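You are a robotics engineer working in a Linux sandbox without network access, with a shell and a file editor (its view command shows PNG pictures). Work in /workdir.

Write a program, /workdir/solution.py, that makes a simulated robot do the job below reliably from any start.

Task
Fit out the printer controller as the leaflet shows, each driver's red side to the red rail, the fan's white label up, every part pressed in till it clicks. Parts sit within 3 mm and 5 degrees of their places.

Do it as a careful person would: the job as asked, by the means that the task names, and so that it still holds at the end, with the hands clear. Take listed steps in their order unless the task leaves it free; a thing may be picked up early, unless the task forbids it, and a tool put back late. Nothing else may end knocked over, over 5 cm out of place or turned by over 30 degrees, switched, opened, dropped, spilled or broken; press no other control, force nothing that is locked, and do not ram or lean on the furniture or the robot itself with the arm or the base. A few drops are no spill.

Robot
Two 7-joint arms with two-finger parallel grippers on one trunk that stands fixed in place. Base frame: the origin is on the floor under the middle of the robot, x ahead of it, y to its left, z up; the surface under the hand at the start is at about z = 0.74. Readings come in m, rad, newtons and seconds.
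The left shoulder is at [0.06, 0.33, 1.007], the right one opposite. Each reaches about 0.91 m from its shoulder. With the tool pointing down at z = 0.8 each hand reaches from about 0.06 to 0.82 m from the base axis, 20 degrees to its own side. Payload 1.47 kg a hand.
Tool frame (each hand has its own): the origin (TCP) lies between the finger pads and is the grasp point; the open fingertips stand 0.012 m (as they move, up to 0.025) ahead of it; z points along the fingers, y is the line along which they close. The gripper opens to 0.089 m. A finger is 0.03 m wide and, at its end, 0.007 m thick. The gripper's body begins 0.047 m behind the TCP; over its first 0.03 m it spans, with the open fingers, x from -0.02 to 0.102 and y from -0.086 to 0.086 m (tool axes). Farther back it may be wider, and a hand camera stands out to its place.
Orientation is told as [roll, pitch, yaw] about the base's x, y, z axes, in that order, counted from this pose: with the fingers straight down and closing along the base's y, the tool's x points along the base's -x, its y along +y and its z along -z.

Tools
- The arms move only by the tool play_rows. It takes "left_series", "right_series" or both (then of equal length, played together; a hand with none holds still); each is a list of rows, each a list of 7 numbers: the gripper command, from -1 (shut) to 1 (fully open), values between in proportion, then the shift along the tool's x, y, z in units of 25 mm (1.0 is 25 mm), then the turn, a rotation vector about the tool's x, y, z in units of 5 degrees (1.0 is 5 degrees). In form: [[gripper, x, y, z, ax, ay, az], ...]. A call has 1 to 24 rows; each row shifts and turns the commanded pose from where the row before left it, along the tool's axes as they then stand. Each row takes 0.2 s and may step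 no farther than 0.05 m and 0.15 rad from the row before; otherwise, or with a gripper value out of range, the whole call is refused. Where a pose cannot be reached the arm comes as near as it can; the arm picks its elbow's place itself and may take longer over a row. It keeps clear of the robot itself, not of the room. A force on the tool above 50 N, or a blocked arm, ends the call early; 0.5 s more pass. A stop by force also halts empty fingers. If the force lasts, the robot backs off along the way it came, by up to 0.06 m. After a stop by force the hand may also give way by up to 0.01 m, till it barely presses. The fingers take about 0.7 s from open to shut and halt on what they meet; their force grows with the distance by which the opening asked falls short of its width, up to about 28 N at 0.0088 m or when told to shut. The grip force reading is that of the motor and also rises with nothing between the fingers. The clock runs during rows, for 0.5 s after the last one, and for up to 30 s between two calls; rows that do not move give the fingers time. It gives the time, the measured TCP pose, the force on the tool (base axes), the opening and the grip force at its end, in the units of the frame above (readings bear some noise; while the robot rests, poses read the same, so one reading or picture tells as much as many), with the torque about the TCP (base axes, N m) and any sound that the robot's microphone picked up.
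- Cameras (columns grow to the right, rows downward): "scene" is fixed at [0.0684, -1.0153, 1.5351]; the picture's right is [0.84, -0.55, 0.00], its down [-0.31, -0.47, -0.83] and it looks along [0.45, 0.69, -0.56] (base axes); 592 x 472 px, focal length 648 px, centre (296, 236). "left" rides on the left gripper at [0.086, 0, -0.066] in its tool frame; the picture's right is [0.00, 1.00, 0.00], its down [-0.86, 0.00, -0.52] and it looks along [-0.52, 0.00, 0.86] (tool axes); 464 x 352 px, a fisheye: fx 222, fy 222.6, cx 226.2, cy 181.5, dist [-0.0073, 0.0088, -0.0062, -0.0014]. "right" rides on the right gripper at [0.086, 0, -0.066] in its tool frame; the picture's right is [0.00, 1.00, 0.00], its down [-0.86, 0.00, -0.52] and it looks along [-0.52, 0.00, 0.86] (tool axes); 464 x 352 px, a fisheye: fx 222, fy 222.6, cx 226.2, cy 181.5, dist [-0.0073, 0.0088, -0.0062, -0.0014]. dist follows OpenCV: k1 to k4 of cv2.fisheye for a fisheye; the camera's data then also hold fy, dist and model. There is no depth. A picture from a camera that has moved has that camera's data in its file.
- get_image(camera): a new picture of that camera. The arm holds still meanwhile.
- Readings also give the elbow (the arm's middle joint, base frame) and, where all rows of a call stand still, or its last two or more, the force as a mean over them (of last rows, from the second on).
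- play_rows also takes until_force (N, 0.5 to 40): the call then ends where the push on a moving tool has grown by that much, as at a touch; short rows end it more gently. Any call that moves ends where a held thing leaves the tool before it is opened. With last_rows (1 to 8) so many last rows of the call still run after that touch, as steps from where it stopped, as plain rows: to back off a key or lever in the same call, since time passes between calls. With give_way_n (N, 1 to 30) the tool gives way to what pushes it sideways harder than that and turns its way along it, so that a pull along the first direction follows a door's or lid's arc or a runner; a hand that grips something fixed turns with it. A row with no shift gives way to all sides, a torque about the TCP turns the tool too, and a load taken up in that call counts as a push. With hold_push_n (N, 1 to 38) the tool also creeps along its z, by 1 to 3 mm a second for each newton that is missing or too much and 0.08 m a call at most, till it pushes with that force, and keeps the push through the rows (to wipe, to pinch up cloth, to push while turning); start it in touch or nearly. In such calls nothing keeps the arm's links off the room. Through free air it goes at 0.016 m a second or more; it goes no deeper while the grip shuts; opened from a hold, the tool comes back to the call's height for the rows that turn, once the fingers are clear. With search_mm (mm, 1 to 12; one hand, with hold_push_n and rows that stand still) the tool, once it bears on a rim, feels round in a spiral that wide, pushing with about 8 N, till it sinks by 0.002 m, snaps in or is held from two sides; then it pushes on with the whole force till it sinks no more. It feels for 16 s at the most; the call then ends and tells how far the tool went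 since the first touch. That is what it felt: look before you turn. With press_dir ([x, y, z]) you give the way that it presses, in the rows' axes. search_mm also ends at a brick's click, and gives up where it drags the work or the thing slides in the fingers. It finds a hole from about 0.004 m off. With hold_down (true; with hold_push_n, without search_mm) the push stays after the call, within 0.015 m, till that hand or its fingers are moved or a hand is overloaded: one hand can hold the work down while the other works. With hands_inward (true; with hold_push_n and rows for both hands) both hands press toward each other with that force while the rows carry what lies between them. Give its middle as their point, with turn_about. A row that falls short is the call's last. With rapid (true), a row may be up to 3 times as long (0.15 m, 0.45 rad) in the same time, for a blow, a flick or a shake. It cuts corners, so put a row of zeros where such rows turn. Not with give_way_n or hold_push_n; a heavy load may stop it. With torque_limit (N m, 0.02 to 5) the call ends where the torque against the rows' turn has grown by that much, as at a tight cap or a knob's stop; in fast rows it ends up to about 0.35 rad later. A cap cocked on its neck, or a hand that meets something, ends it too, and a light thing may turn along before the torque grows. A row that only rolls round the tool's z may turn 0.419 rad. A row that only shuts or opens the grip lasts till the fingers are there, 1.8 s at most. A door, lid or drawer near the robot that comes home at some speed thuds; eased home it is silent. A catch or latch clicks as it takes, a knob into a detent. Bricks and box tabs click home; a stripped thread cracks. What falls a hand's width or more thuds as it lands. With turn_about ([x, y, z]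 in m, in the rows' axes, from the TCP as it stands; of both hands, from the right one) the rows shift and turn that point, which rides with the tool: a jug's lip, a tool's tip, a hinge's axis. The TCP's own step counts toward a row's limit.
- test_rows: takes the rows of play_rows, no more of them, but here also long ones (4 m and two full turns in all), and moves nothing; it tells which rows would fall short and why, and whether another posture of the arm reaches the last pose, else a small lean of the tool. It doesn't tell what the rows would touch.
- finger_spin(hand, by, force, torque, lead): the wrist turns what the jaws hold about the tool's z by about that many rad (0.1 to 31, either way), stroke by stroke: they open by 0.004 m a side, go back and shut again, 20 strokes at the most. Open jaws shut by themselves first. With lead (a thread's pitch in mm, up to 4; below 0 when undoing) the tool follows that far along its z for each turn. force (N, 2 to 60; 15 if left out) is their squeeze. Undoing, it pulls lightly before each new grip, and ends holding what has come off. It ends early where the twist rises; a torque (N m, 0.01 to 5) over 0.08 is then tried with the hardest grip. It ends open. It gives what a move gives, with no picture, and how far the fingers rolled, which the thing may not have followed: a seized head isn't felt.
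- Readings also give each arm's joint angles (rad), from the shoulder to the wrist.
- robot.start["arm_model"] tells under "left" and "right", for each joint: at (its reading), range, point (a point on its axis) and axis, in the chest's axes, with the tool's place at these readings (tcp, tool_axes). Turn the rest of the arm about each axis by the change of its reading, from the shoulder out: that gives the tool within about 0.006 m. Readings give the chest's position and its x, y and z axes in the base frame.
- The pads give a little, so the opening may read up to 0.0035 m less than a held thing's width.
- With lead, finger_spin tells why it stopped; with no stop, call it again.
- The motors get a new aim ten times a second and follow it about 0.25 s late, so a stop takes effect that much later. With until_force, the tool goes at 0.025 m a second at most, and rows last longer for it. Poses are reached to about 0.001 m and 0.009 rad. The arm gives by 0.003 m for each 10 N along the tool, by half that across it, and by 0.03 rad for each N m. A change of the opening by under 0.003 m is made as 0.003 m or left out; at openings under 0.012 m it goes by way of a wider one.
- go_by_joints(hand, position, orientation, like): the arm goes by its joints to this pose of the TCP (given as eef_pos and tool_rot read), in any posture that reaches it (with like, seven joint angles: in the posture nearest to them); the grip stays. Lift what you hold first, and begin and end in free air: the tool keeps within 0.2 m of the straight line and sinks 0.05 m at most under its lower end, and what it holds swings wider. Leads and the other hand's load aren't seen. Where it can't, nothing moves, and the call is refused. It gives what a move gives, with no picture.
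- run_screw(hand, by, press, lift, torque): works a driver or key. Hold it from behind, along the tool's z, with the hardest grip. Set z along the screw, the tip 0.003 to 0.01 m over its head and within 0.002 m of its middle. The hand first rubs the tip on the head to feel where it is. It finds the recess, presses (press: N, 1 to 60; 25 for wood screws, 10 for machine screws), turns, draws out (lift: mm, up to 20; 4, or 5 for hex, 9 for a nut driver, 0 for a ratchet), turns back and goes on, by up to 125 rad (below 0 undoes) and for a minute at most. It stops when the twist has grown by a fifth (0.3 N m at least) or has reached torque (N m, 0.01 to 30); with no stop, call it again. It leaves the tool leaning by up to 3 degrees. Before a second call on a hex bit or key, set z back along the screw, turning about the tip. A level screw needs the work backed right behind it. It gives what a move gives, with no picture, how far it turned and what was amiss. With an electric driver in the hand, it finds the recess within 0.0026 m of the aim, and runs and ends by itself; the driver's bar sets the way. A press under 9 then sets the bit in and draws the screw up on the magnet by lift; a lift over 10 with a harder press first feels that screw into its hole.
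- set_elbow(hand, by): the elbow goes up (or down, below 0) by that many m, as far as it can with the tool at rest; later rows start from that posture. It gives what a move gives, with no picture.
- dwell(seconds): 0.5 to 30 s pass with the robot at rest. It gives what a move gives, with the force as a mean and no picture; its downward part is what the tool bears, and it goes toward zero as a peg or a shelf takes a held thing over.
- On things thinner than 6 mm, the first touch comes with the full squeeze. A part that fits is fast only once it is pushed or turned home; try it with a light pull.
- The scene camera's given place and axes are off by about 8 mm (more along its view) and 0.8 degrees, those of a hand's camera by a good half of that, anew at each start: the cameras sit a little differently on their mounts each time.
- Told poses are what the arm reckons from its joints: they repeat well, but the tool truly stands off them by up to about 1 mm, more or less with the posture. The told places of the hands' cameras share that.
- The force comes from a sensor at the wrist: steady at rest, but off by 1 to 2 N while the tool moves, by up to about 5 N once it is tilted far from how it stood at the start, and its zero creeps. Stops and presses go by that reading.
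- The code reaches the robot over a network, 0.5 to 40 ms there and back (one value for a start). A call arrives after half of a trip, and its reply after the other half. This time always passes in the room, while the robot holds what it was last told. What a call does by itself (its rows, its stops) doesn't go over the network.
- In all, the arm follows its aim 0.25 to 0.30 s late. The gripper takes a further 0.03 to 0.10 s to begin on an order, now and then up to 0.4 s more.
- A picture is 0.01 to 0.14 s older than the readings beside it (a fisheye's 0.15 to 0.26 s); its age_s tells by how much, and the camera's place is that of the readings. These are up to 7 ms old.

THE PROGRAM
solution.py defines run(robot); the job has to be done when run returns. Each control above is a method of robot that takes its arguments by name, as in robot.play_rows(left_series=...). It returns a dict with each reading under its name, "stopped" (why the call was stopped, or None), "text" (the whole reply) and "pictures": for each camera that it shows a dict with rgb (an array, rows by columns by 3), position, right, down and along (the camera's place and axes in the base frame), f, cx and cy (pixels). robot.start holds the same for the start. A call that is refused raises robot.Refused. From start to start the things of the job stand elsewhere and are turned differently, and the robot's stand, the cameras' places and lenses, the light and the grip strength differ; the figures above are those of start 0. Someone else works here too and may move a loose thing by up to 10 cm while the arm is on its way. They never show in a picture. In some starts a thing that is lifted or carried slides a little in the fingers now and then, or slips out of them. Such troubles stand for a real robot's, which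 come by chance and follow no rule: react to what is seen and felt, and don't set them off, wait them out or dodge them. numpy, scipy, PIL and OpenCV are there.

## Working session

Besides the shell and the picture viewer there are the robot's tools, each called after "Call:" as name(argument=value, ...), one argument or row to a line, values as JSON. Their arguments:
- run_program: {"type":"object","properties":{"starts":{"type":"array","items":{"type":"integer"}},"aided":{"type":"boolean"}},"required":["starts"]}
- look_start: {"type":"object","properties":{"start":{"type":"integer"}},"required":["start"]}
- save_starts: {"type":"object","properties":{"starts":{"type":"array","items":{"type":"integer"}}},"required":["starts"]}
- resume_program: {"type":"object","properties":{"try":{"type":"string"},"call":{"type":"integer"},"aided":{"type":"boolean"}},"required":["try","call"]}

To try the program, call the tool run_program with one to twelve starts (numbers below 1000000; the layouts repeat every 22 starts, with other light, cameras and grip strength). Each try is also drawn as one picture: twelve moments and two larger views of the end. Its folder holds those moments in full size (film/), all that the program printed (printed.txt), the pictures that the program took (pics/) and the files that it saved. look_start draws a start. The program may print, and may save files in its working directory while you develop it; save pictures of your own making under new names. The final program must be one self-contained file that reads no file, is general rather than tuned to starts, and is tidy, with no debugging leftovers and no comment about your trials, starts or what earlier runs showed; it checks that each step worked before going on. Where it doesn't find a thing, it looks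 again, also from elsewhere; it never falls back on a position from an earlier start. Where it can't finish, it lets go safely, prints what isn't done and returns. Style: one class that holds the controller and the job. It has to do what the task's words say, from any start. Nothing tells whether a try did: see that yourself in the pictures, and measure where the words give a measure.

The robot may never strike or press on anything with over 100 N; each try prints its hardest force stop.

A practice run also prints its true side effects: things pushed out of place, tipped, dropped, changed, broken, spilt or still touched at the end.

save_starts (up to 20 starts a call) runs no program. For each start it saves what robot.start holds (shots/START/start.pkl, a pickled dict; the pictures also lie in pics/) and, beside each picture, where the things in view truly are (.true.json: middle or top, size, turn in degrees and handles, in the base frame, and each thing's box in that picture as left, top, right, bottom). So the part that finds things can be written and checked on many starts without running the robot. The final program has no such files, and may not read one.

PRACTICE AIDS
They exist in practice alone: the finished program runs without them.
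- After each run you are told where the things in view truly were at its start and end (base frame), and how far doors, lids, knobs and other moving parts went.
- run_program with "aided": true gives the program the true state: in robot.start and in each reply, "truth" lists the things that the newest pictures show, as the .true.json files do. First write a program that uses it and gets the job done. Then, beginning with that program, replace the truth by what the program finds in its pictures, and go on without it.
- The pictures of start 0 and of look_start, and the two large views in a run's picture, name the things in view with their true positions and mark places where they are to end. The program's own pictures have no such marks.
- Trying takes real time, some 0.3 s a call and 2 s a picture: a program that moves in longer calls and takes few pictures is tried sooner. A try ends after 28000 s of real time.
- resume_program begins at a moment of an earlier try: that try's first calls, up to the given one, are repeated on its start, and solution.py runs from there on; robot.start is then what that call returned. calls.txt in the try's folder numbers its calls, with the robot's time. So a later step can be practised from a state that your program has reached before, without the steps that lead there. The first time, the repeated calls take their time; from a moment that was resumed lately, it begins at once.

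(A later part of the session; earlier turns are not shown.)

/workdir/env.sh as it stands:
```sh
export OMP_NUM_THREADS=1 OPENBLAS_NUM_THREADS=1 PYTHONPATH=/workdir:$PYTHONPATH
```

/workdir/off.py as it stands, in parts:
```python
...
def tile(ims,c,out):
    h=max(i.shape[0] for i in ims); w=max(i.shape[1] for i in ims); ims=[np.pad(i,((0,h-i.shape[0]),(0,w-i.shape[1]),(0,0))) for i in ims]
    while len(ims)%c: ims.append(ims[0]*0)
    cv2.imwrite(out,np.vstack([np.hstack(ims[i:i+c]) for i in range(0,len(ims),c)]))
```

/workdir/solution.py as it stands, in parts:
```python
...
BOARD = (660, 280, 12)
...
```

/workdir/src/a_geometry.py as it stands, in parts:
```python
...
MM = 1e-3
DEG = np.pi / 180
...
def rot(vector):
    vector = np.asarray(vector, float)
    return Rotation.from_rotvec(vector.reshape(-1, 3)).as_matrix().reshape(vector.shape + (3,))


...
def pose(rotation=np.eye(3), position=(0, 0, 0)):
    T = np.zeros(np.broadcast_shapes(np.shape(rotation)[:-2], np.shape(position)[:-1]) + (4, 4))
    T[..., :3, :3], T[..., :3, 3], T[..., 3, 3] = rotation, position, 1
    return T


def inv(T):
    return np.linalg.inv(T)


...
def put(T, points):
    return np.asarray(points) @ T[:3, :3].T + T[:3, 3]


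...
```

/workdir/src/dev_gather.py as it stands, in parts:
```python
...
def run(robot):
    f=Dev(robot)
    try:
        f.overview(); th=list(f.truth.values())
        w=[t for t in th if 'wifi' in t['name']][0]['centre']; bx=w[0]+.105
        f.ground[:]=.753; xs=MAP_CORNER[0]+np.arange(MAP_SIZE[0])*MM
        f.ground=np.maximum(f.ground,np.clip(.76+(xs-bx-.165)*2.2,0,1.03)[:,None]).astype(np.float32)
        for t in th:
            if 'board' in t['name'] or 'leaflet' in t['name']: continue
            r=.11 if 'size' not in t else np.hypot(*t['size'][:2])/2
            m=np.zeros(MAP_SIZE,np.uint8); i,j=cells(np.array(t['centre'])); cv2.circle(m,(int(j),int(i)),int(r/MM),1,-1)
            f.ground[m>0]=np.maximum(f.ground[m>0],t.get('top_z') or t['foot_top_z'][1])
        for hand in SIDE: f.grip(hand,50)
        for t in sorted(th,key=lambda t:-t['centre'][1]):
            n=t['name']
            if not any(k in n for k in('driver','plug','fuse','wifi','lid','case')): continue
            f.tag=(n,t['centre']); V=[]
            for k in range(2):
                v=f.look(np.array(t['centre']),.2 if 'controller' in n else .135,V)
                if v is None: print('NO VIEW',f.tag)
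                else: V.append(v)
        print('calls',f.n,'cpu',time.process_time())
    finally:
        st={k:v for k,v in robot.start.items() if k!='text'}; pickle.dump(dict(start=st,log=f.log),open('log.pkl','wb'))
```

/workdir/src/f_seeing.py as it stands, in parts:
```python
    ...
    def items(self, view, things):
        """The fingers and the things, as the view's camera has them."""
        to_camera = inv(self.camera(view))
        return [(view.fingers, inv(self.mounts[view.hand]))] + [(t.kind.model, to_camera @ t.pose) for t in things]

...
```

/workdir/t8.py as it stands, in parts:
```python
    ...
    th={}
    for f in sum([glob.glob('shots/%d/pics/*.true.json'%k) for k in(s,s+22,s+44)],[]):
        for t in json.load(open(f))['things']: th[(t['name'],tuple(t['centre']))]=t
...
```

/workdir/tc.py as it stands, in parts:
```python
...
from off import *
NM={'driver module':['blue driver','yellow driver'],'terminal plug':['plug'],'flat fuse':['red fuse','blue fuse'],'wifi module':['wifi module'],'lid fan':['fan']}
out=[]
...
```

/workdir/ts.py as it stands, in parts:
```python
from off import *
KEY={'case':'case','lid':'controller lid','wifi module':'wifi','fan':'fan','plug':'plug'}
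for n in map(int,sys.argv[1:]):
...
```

```bash
cd /workdir && cat runs/010_start5/printed.txt | cut -c1-220 | head -120; cat runs/011_start0/printed.txt | cut -c1-220 | head -60
```

```text
   grip 45 -> 0.0451 0.1 [-0.1, 0.0, 0.3]
fuse
   fit moved [  1.18  -6.4   -0.57 -38.1   -4.6    4.91]
   fit moved [ -0.12  -3.8   -1.7  -11.04   0.67   0.71]
yaw 250.61258728281953
   grip 30 -> 0.0304 0.0 [0.0, -0.1, 0.0]
   grip 0 -> 0.0192 27.6 [0.3, 0.3, 0.1]
   grip 30 -> 0.0301 0.0 [0.1, 0.1, 0.1]
   fit moved [-0.39  4.32  1.19 17.1  -0.17 -0.83]
STOP stopped in row 5 (left hand): the force on the tool changed by as much as was asked; the commanded pose now lies on the row's line, as far along as the tool got
   touch [0.3745, 0.2554, 0.7662] [1.6, -1.0, 1.0] 0.0304 stopped in row 5 (left hand): the force on the tool changed by as much as was asked; the c {}
[-0.24 -0.14  0.21  0.1   0.1  -0.17]
   grip 0 -> 0.0192 27.8 [1.2, -1.2, 1.8]
   fit moved [-0.22  0.12  0.18  4.03  0.15  0.58]
   fit moved [-4.72  0.98 -0.6   2.11  2.55 -0.15]
yaw 0.015479670838644651
   in holder [0.4797, 0.1406, 0.7816] [-0.1, 0.5, -1.3] 0.0192 None {}
[0.41 0.42 1.01 0.13 0.22 0.08]
   grip 28 -> 0.0282 0.0 [-0.1, 0.0, -1.5]
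   open [0.4796, 0.1406, 0.7816] [-0.1, 0.0, -1.5] 0.0282 None {}
   grip 16 -> 0.016 0.0 [0.1, 0.2, -0.1]
   fit moved [-0.53  0.65  0.05  1.14  7.09  1.22]
   grip 0 -> 0.0058 27.4 [0.2, 0.0, 0.0]
   pull [0.5031, 0.14, 0.7993] [0.3, 0.1, -0.3] 0.0058 None {}
   fit moved [ 0.14  0.12  0.16 -1.83  3.76  0.39]
   fit moved [-0.87 -0.56 -0.55 -0.19  0.23 -0.02]
goal [ 0.5188 -0.0634  0.7967] [ 0.1  -0.19 -0.05 -0.   -0.   -0.03]
   touch 1.7s [0.5188, -0.0642, 0.8034] [0.2, -0.2, -0.2] 0.0051 stopped in row 6 (left hand): the force on the tool changed by as much as was asked; the c {}
   hold10 1.8s [0.519, -0.064, 0.802] [-0.2, -0.2, 8.6] 0.0051 None {}
   hold18 1.7s [0.5189, -0.0639, 0.8019] [-0.6, 1.5, 17.3] 0.0051 None {}
   hold27 1.8s [0.5189, -0.0639, 0.7977] [-2.2, 3.0, 26.1] 0.0051 None {'heard': 'snap'}
   grip 13 -> 0.0128 0.0 [0.1, 0.3, -0.2]
   open [0.5189, -0.0639, 0.7977] [0.1, 0.3, -0.2] 0.0128 None {}
   jup [0.5189, -0.0635, 0.8171] [-0.1, 0.2, -0.1] 0.0128 None {}
   up25 0.7s [0.5187, -0.0634, 0.8418] [-0.1, -0.1, -0.1] 0.0128 None {}
wifi
   fit moved [ 0.37 -1.    0.57  0.41  0.75 -0.29]
   grip 16 -> 0.016 0.0 [-0.1, -0.1, -0.5]
   grip 0 -> 0.0051 27.5 [0.1, -0.1, -0.2]
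   pull [0.5031, 0.1946, 0.7952] [-0.9, 0.2, -0.2] 0.0051 None {}
   pull [0.5034, 0.1947, 0.7976] [0.0, 0.2, -0.5] 0.0051 None {}
   pull [0.503, 0.1942, 0.8018] [0.1, 0.0, -0.6] 0.0051 None {}
  miss left [ 0.545 -0.091  0.871] [-13.86   3.11  -0.45   0.11   0.06   0.27]
  miss left [ 0.545 -0.091  0.819] [-13.57   1.95 -47.17   0.17   0.17  -0.25]
   fit moved [ 0.03  0.02 -0.24  1.18 -0.8  -0.47]
   fit moved [ 0.45 -0.36 -0.08 -0.48  0.41  0.  ]
  miss left [ 0.545 -0.092  0.811] [-13.52   0.09 -50.16   0.17   0.17  -0.25]
goal [ 0.5448 -0.0918  0.7994] [-13.52   0.09 -50.16   0.17   0.17  -0.25]
   touch 2.2s [0.5441, -0.0781, 0.8449] [0.3, 0.1, -0.3] 0.0051 None {}
   hold10 1.7s [0.5445, -0.0785, 0.8192] [-0.1, 0.2, -0.3] 0.0051 None {}
   hold18 1.8s [0.5447, -0.0791, 0.8075] [-1.3, 2.6, 16.4] 0.0051 None {}
   hold27 1.7s [0.5446, -0.0789, 0.8075] [-1.0, 2.5, 27.0] 0.0051 None {}
   hold37 1.8s [0.5442, -0.0786, 0.8073] [0.4, 0.8, 35.3] 0.0051 None {}
   ease 1.3s [0.5443, -0.0787, 0.8073] [1.5, -1.8, 25.3] 0.0051 None {}
   ease 1.4s [0.5444, -0.0788, 0.8073] [2.2, -2.8, 13.5] 0.0051 None {}
   ease 1.3s [0.5442, -0.0781, 0.8075] [0.6, -2.0, 5.1] 0.0051 None {}
   grip 13 -> 0.0128 0.0 [0.1, 0.3, -0.3]
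   open [0.5442, -0.078, 0.8075] [0.1, 0.3, -0.3] 0.0128 None {}
   up25 0.7s [0.5441, -0.0763, 0.828] [0.1, 0.3, -0.6] 0.0128 None {}
  miss left [ 0.545 -0.092  0.859] [-12.22   0.17  24.85   0.17   0.4   -0.25]
lid
   grip 65 -> 0.0646 0.0 [-0.2, 0.0, -0.2]
   fit moved [-0.93 -0.06  0.02 -0.86  0.37 -0.35]
   grip 0 -> 0.0467 27.6 [0.1, 0.0, 0.3]
   lid weight [0.6415, 0.157, 0.8809] [0.4, 0.2, -1.9] 0.0467 None {}
   fit moved [-0.19 -0.08 -0.58  0.07  0.15 -0.  ]
   fit moved [-0.4  -0.43  1.89 -0.66 -0.74  0.01]
goal [ 0.5478 -0.0388  0.8256] [-0.74  0.34 -0.16  0.06  0.06 -0.28]
   touch 2.2s [0.5477, -0.039, 0.8255] [0.4, -0.1, -0.7] 0.0467 stopped in row 8 (left hand): the force on the tool changed by as much as was asked; the c {}
   hold10 1.8s [0.5481, -0.0394, 0.8252] [-0.4, 1.1, 9.5] 0.0467 None {}
   hold18 1.7s [0.5483, -0.0397, 0.825] [-0.1, 1.2, 16.1] 0.0467 None {}
   hold27 1.8s [0.5482, -0.0393, 0.8239] [-0.7, 1.3, 26.1] 0.0467 None {'heard': 'snap'}
   ease 1.3s [0.5481, -0.0393, 0.8238] [2.2, -2.0, 17.4] 0.0467 None {}
   ease 1.4s [0.5481, -0.0393, 0.8238] [0.8, -3.0, 8.8] 0.0467 None {}
   ease 1.4s [0.5479, -0.0393, 0.8237] [0.6, -2.9, 1.5] 0.0467 None {}
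   grip 55 -> 0.055 0.0 [0.4, 0.2, -0.5]
   open [0.5479, -0.039, 0.8237] [0.4, 0.2, -0.5] 0.055 None {}
   up25 0.8s [0.548, -0.038, 0.8458] [-0.1, 0.0, -0.6] 0.055 None {}
   fit moved [ 0.36 -0.01 -3.06 -0.3   0.12  0.02]
fan
  miss left [0.4  0.35 1.  ] [-2.26 -0.49 -2.3  -0.11 -0.17  0.21]
   grip 55 -> 0.0547 0.0 [-0.2, -0.3, 0.1]
  miss right [ 0.706 -0.111  0.821] [ 2.67 -5.12  0.78 -3.06 -0.01 10.35]
   fit moved [ 0.21 -0.21 -0.13  0.02  0.26 -0.19]
   grip 0 -> 0.04 28.1 [-0.4, -0.2, 0.2]
   fit moved [ 0.17 -0.12  0.61  0.37  0.14  0.16]
   fit moved [-0.22  1.68  1.8  -0.01  0.11  0.07]
goal [ 0.5493 -0.039   0.8362] [-0.81  0.03 -0.46 -0.    0.29  0.14]
   touch 2.1s [0.5489, -0.0392, 0.8366] [-0.1, -0.4, 0.4] 0.04 stopped in row 8 (right hand): the force on the tool changed by as much as was asked; the  {}
   hold10 1.7s [0.5493, -0.0388, 0.8364] [-0.2, -0.5, 7.5] 0.04 None {}
   hold18 1.8s [0.5493, -0.0389, 0.8363] [-0.5, 0.3, 16.6] 0.04 None {}
   hold27 1.7s [0.549, -0.0392, 0.8354] [-1.5, 0.3, 25.9] 0.04 None {'heard': 'snap'}
   grip 48 -> 0.048 0.1 [-0.3, -0.1, 0.5]
   open [0.549, -0.0392, 0.8354] [-0.3, -0.1, 0.5] 0.048 None {}
   jup [0.5495, -0.0389, 0.8554] [-0.3, -0.5, 0.0] 0.048 None {}
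   up25 0.7s [0.549, -0.0393, 0.88] [-0.5, -0.2, 0.4] 0.048 None {}
   grip 20 -> 0.02 0.0 [0.1, 0.1, 0.1]
   fit moved [ 0.33 -0.23  0.35  0.33 -0.31  0.09]
[[ 0.931  0.347 -0.112  0.507]
 [-0.349  0.937 -0.002 -0.088]
 [ 0.104  0.041  0.994  0.759]
 [ 0.     0.     0.     1.   ]]
   grip 13 -> 0.0127 0.1 [-0.3, 0.2, -0.3]
STOP stopped in row 7 (right hand): the force on the tool changed by as much as was asked; the commanded pose now lies on the row's line, as far along as the tool got
   down [0.4856, -0.1374, 0.7831] [-0.2, -0.1, 0.3] 0.0127 stopped in row 7 (right hand): the force on the tool changed by as much as was asked; the  {}
   grip 0 -> 0.0029 25.8 [0.2, 0.3, -0.4]
  miss right [ 0.486 -0.138  0.822] [ 0.57 -1.64  2.31  0.45  0.18 -0.25]
   weight [0.4852, -0.1388, 0.8204] [-1.8, -0.9, -4.7] 0.0039 None {}
[-0.14, 0.0, 0.06]
   fit moved [-0.53 -0.76 -0.19 -1.53 -0.44 -0.42]
STOP stopped in row 7 (right hand): the held thing left the tool; the commanded pose is now the measured one
  miss right [ 0.333 -0.05   0.828] [-27.03  46.56   0.5   -1.8   -0.92 -20.9 ]
   fit moved [ 1.08 -0.99 -0.35  1.87  1.72 -0.32]
   set [0.3328, -0.0498, 0.7761] [-0.4, -0.1, 0.2] 0.0 None {}
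[-0.2   0.12  1.59 -0.03  0.    0.1 ]
   grip 13 -> 0.0127 0.0 [-0.3, 0.0, 0.1]
   jup [0.3329, -0.0496, 0.8058] [-0.3, 0.0, -0.3] 0.0127 None {}
   up25 0.7s [0.3329, -0.0503, 0.8308] [-0.1, 0.0, -0.4] 0.0127 None {}
```

```bash
cd /workdir && . ./env.sh && cat > lay.py <<'E'
from off import *
import json
ims=[]
for n in range(22):
    tr={}
    for fn in glob.glob('shots/%d/pics/*.true.json'%n):
        for t in json.load(open(fn))['things']: tr[(t['name'],tuple(t['centre']))]=t
    tr=list(tr.values()); b=[t for t in tr if 'board' in t['name']][0]; B=pose(rot(b['yaw']*DEG*Z),b['centre']); im=np.full((290,380,3),255,np.uint8)
    px=lambda p:np.int32(np.c_[190+p[:,0]*500,100-p[:,1]*500])
    R=lambda c,s,yaw:put(pose(rot(yaw*DEG*Z),c),np.array([[1,1,0],[1,-1,0],[-1,-1,0],[-1,1,0]])*np.array(s)/2)
    cv2.polylines(im,[px(R([0,0,0],BOARD,0))],True,(0,0,0))
    for k,P in HOLDERS.items():
        for x,y in P: cv2.polylines(im,[px(R([x*MM,y*MM,0],[.022,.016 if 'plug' in k else .01,0],0))],True,(120,120,120))
    for side in(1,-1): cv2.circle(im,tuple(map(int,px(put(inv(B),[[.06,.33*side,0]]))[0])),int(.705*500),(200,200,0))
    for t in tr:
        if 'board' in t['name'] or 'size' not in t or 'leaf' in t['name']: continue
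        c=put(inv(B),t['centre']); col={'driver module':(255,0,0),'terminal plug':(0,160,0),'flat fuse':(0,0,255),'controller lid':(0,140,255),'controller case':(0,80,0)}.get(t['name'],(0,0,0))
        s=t['size'] if t['tilt']<20 else [.02,.02,0]; cv2.polylines(im,[px(R(c,s,t['yaw']-b['yaw']))],True,col)
        if 'case' in t['name']: cv2.putText(im,'%d: tilt %d z%.3f bx%.2f'%(n,t['tilt'],t['foot_top_z'][0],b['centre'][0]),(5,18),0,.5,(0,0,0))
    ims.append(im)
tile(ims,5,'tmp/o.png')
E
python lay.py
```

```text
Traceback (most recent call last):
  File "/workdir/lay.py", line 8, in <module>
    tr=list(tr.values()); b=[t for t in tr if 'board' in t['name']][0]; B=pose(rot(b['yaw']*DEG*Z),b['centre']); im=np.full((290,380,3),255,np.uint8)
                            ~~~~~~~~~~~~~~~~~~~~~~~~~~~~~~~~~~~~~~~^^^
IndexError: list index out of range
```

View /workdir/tmp/o.png

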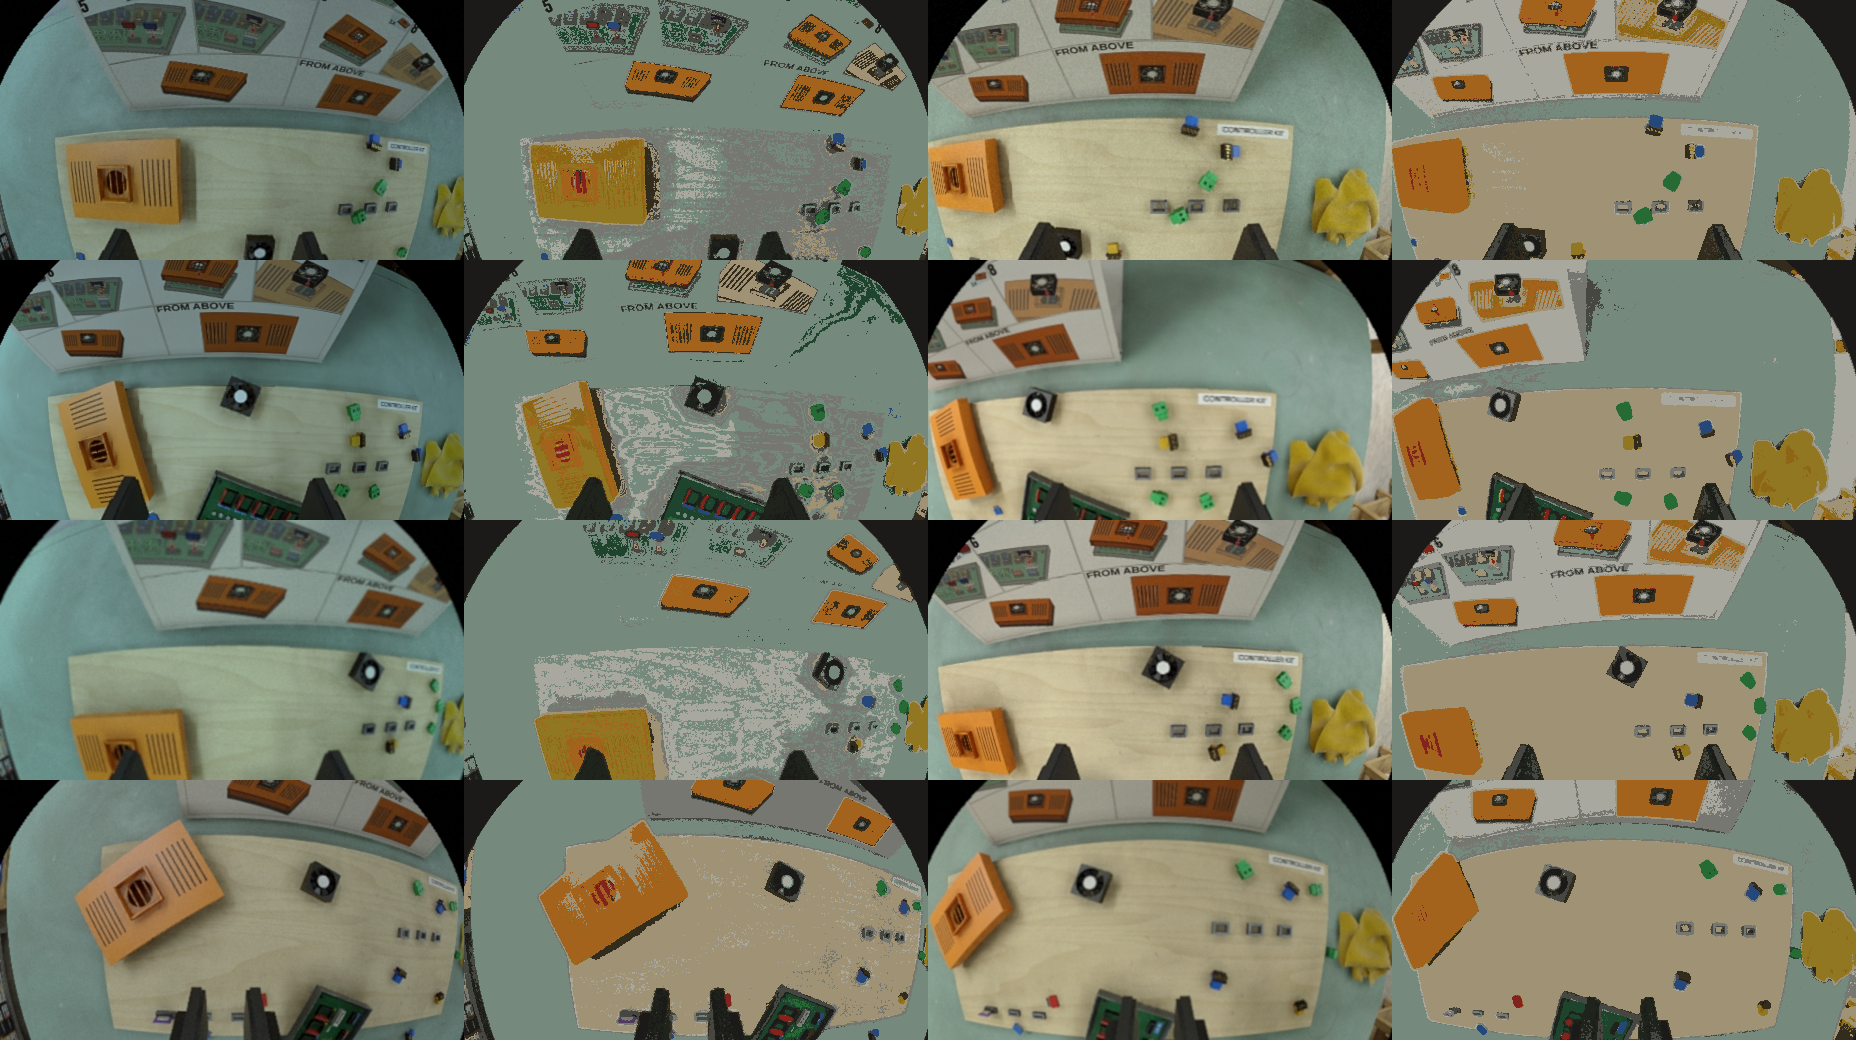

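```bash
cd /workdir && . ./env.sh && python - <<'E'
s=open('lay.py').read()
s=s.replace("b=[t for t in tr if 'board' in t['name']][0];","w=[t for t in tr if 'wifi' in t['name']]; b=([t for t in tr if 'board' in t['name']] or [dict(yaw=w[0]['yaw'],centre=put(pose(rot(w[0]['yaw']*DEG*Z),w[0]['centre']),[.235,.105,0]))])[0];")
open('lay.py','w').write(s)
E
python lay.py
```

```text
(no output)
```

View /workdir/tmp/o.png

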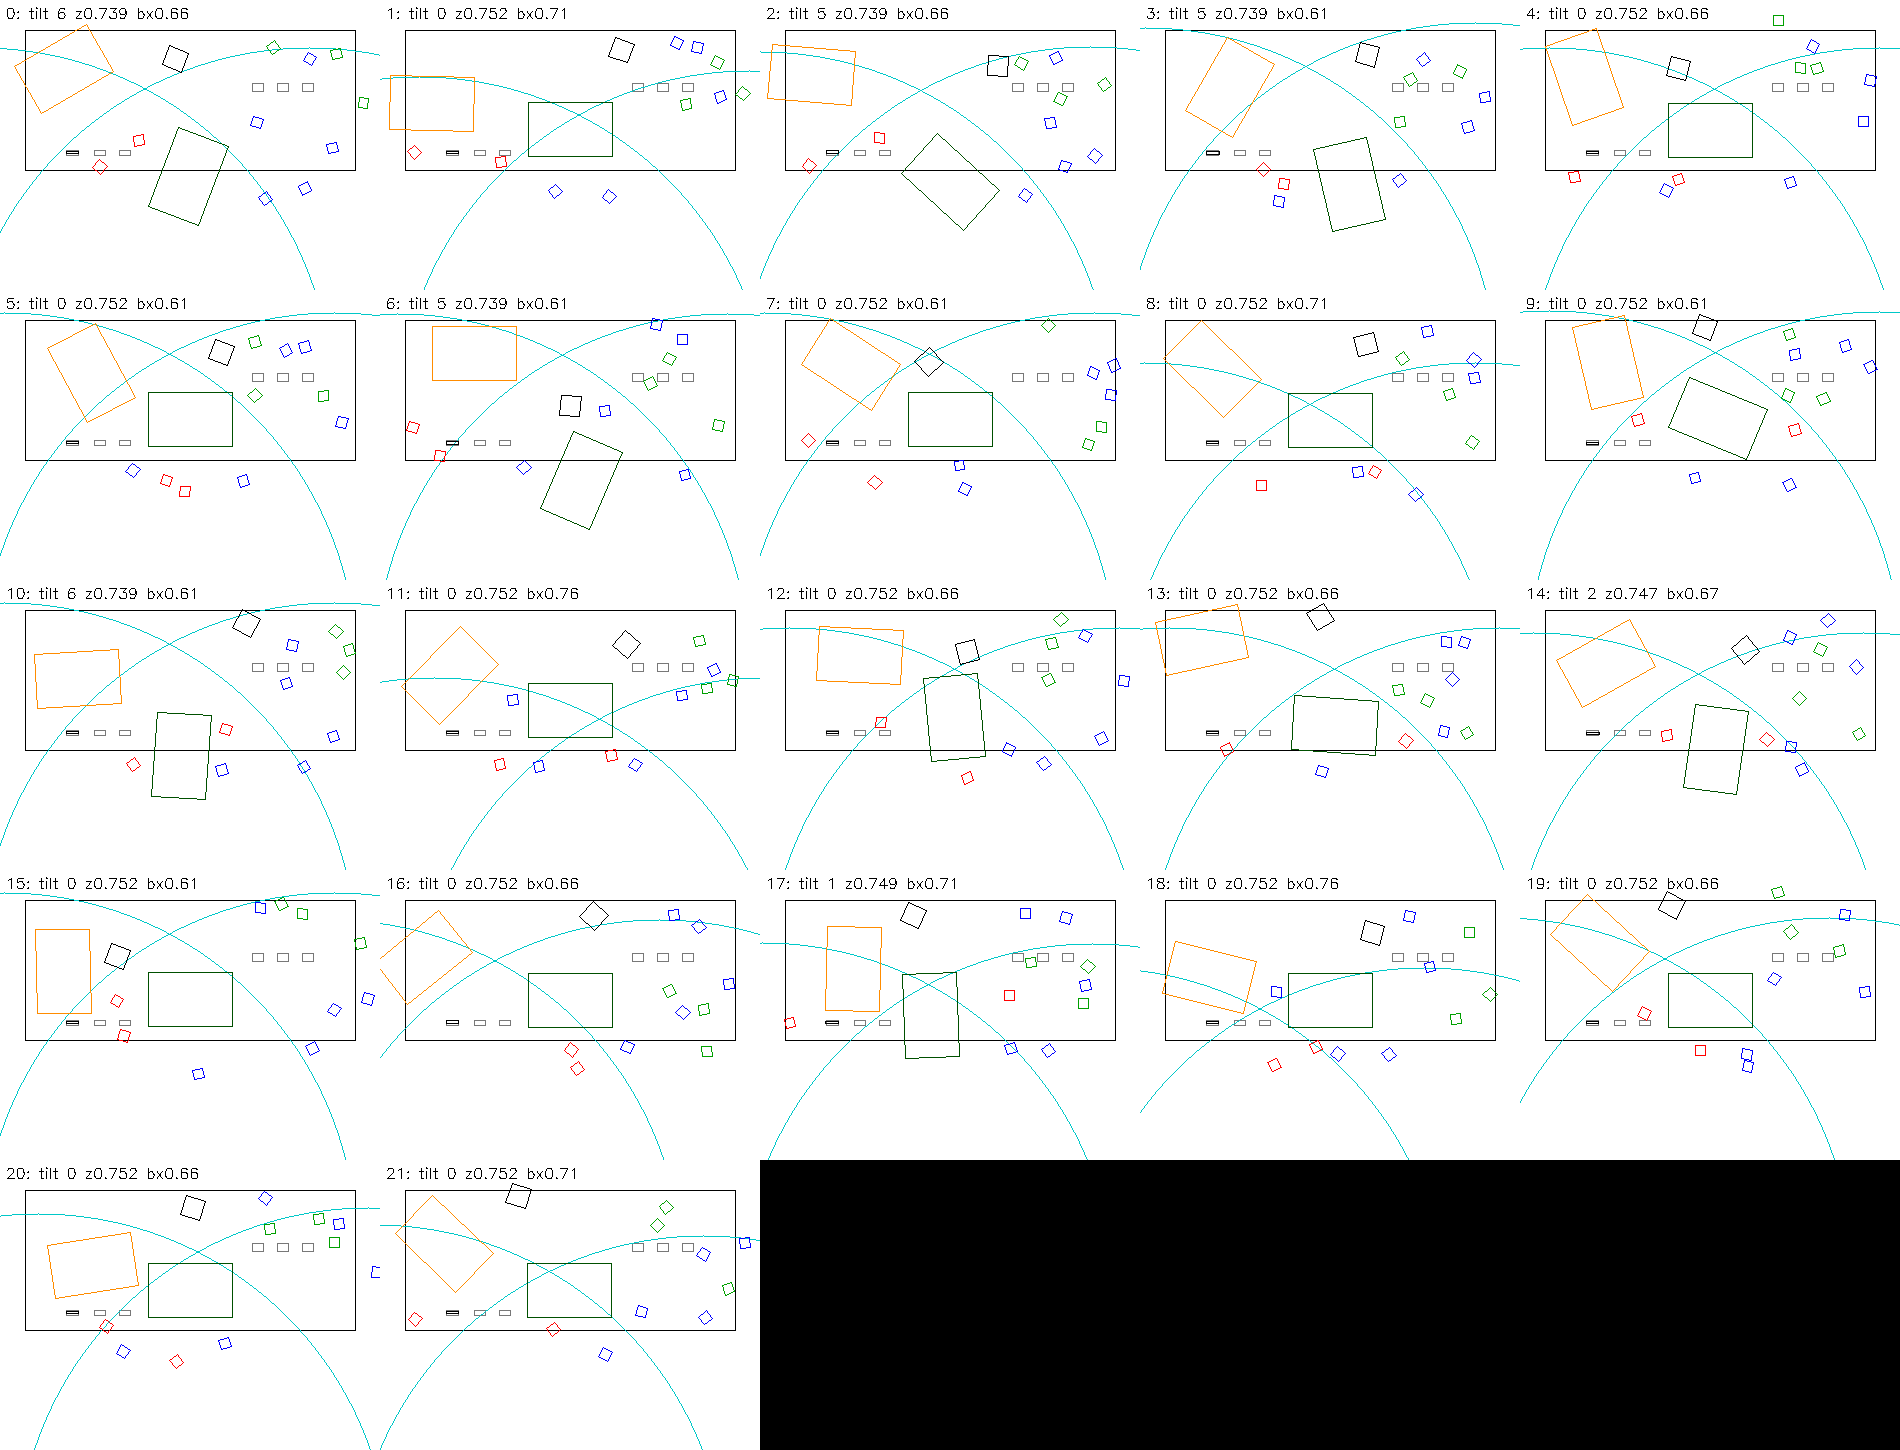

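```bash
cd /workdir
cat src/f_seeing.py | sed -n 175,275p
```

```text
        for name in names:
            kind = KINDS[name]
            options = []
            for up in kind.rests:
                yaws = np.arange(0, 360 / kind.turns ** abs(up[2]), 12 if kind.model.size[0] < .1 else 5) * DEG
                options += [(T, places - spot, False) for T in resting(kind.model, rot(np.outer(yaws, Z)) @ aligning(up, Z), spot)]
            if tumbled:
                offsets = grid(steps[2:-2], steps[2:-2], np.linspace(0, .016, 5) + places[:, 2].min() - spot[2])
                turns = Rotation.random(1600 // kind.turns, random_state=0).as_matrix()
                options += [(T, offsets, True) for T in resting(kind.model, turns, spot)]
            for T, offsets, odd in options:
                scores = match(sights, kind.model, T, offsets)[0]
                found.append(self.thing(name, shifted(T, offsets[scores.argmax()]), score=scores.max(), odd=odd))
        return found

    def identify(self, names, point, views, radius, guesses=(), tumbled=False, skip=None):
        """What lies near a point, with its pose, or None. Guesses are things that may well be there."""
        known = [t for t in self.things if t is not skip]
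        sights = [self.evidence(view, known, point) for view in views]
        weights = np.array([self.seen_at(sight, point)[2] for sight in sights])
        best = [i for i in np.argsort(-weights)[:3] if weights[i] > 0]
        if not best:
            return None
        views, sights = [views[i] for i in best], [sights[i] for i in best]
        found = sorted(self.recognise(names, point, sights, radius, tumbled=tumbled), key=lambda t: -t.score)
        finalists = []
        for odd, count in ((False, 4), (True, 6)):
            chosen = []
            for t in found:
                if t.odd == odd and len(chosen) < count and not any(self.alike(t, other, 25 * DEG) for other in chosen):
                    chosen.append(t)
            finalists += [t for t in chosen if t.score > .6 * found[0].score]
        nudges = grid(*[np.linspace(-4, 4, 5) * MM] * 2, [0])
        for guess in guesses:
            scores = match(sights, guess.kind.model, guess.pose, nudges)[0]
            finalists.append(self.thing(guess.name, shifted(guess.pose, nudges[scores.argmax()]), odd=guess.odd))
        for t in finalists:
            t.pose = self.refine(t, views, known, FREE if t.odd or t.kind.model.size[0] > .1 else RESTING)
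            (t.score,), area = match(sights, t.kind.model, t.pose, np.zeros((1, 3)), 3000)
            t.sureness, t.views = t.score / area, views
        self.finalists = finalists
        return max(finalists, key=lambda t: t.score * (.9 if t.odd else 1), default=None)

    @staticmethod
    def alike(a, b, within):
        symmetric = turned(np.arange(a.kind.turns) * 2 * np.pi / a.kind.turns)
        return a.name == b.name and norm(rotvec(inv(b.pose) @ a.pose @ symmetric)).min() < within

    def search(self, name, views, count=1):
        """Adds to the known things up to count more of this kind's colour that the views show."""
        kind = KINDS[name]
        names = [other for other in KINDS if KINDS[other].colour == kind.colour]
        size = kind.model.size[:2].min()
        sights = [self.evidence(view, self.things) for view in views]
        layers = [np.maximum(s.evidence[kind.colour], 0) * (s.likelihood[kind.colour] > s.likelihood.max(0) - 1) for s in sights]
        heat = blur(self.mosaic(sights, layers), max(size, .02) / 3 / (TILE * MM))
        heat *= (put(inv(self.board), TILES)[..., 1] < BOARD[1] / 2 + .04) & self.on_board(TILES, .25)
        if size < .1:
            heat *= widened(self.ground, 6)[cells(TILES)] < TABLE + .02
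        for holder in self.things:
            if holder.name == kind.holder == 'wifi holder':
                heat[norm(TILES - holder.pose[:3, 3]) < .003] = .5
        found = []
        for _ in range(count + 2):
            point = TILES.reshape(-1, 3)[heat.argmax()]
            if heat.max() < .15:
                break
            heat[norm(TILES - point) < max(.018, .8 * size)] = 0
            guesses = [self.thing(other, t.pose) for other in names for t in self.things
                       if t.name == KINDS[other].holder and norm(t.pose[:3, 3] - point) < .03]
            thing = self.identify(names, point, views, max(.012, .3 * size), guesses)
            if thing and thing.sureness > .3:
                found.append(thing)
                self.things.append(thing)
        for thing in sorted(found, key=lambda t: -t.score)[count:]:
            self.forget(thing)

    def survey(self):
        views = self.overview()
        for hand in SIDE:
            self.calibrate(hand, [view for view in views if view.hand == hand])
        sights = [self.evidence(view, []) for view in views]
        self.find_board(sights)
        self.search('case', views)
        self.search('lid', views)
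        self.map_ground(sights)
        for name, count in (('plug', 3), ('blue driver', 4), ('yellow driver', 2), ('red fuse', 1), ('wifi module', 1), ('fan', 1)):
            self.search(name, views, count)

    def forget(self, thing):
        self.things = [t for t in self.things if t is not thing]

    def heights(self, skip=None):
        return stamped(self.ground, [t for t in self.things if t is not skip])

    def note(self, *words):
        pass
```

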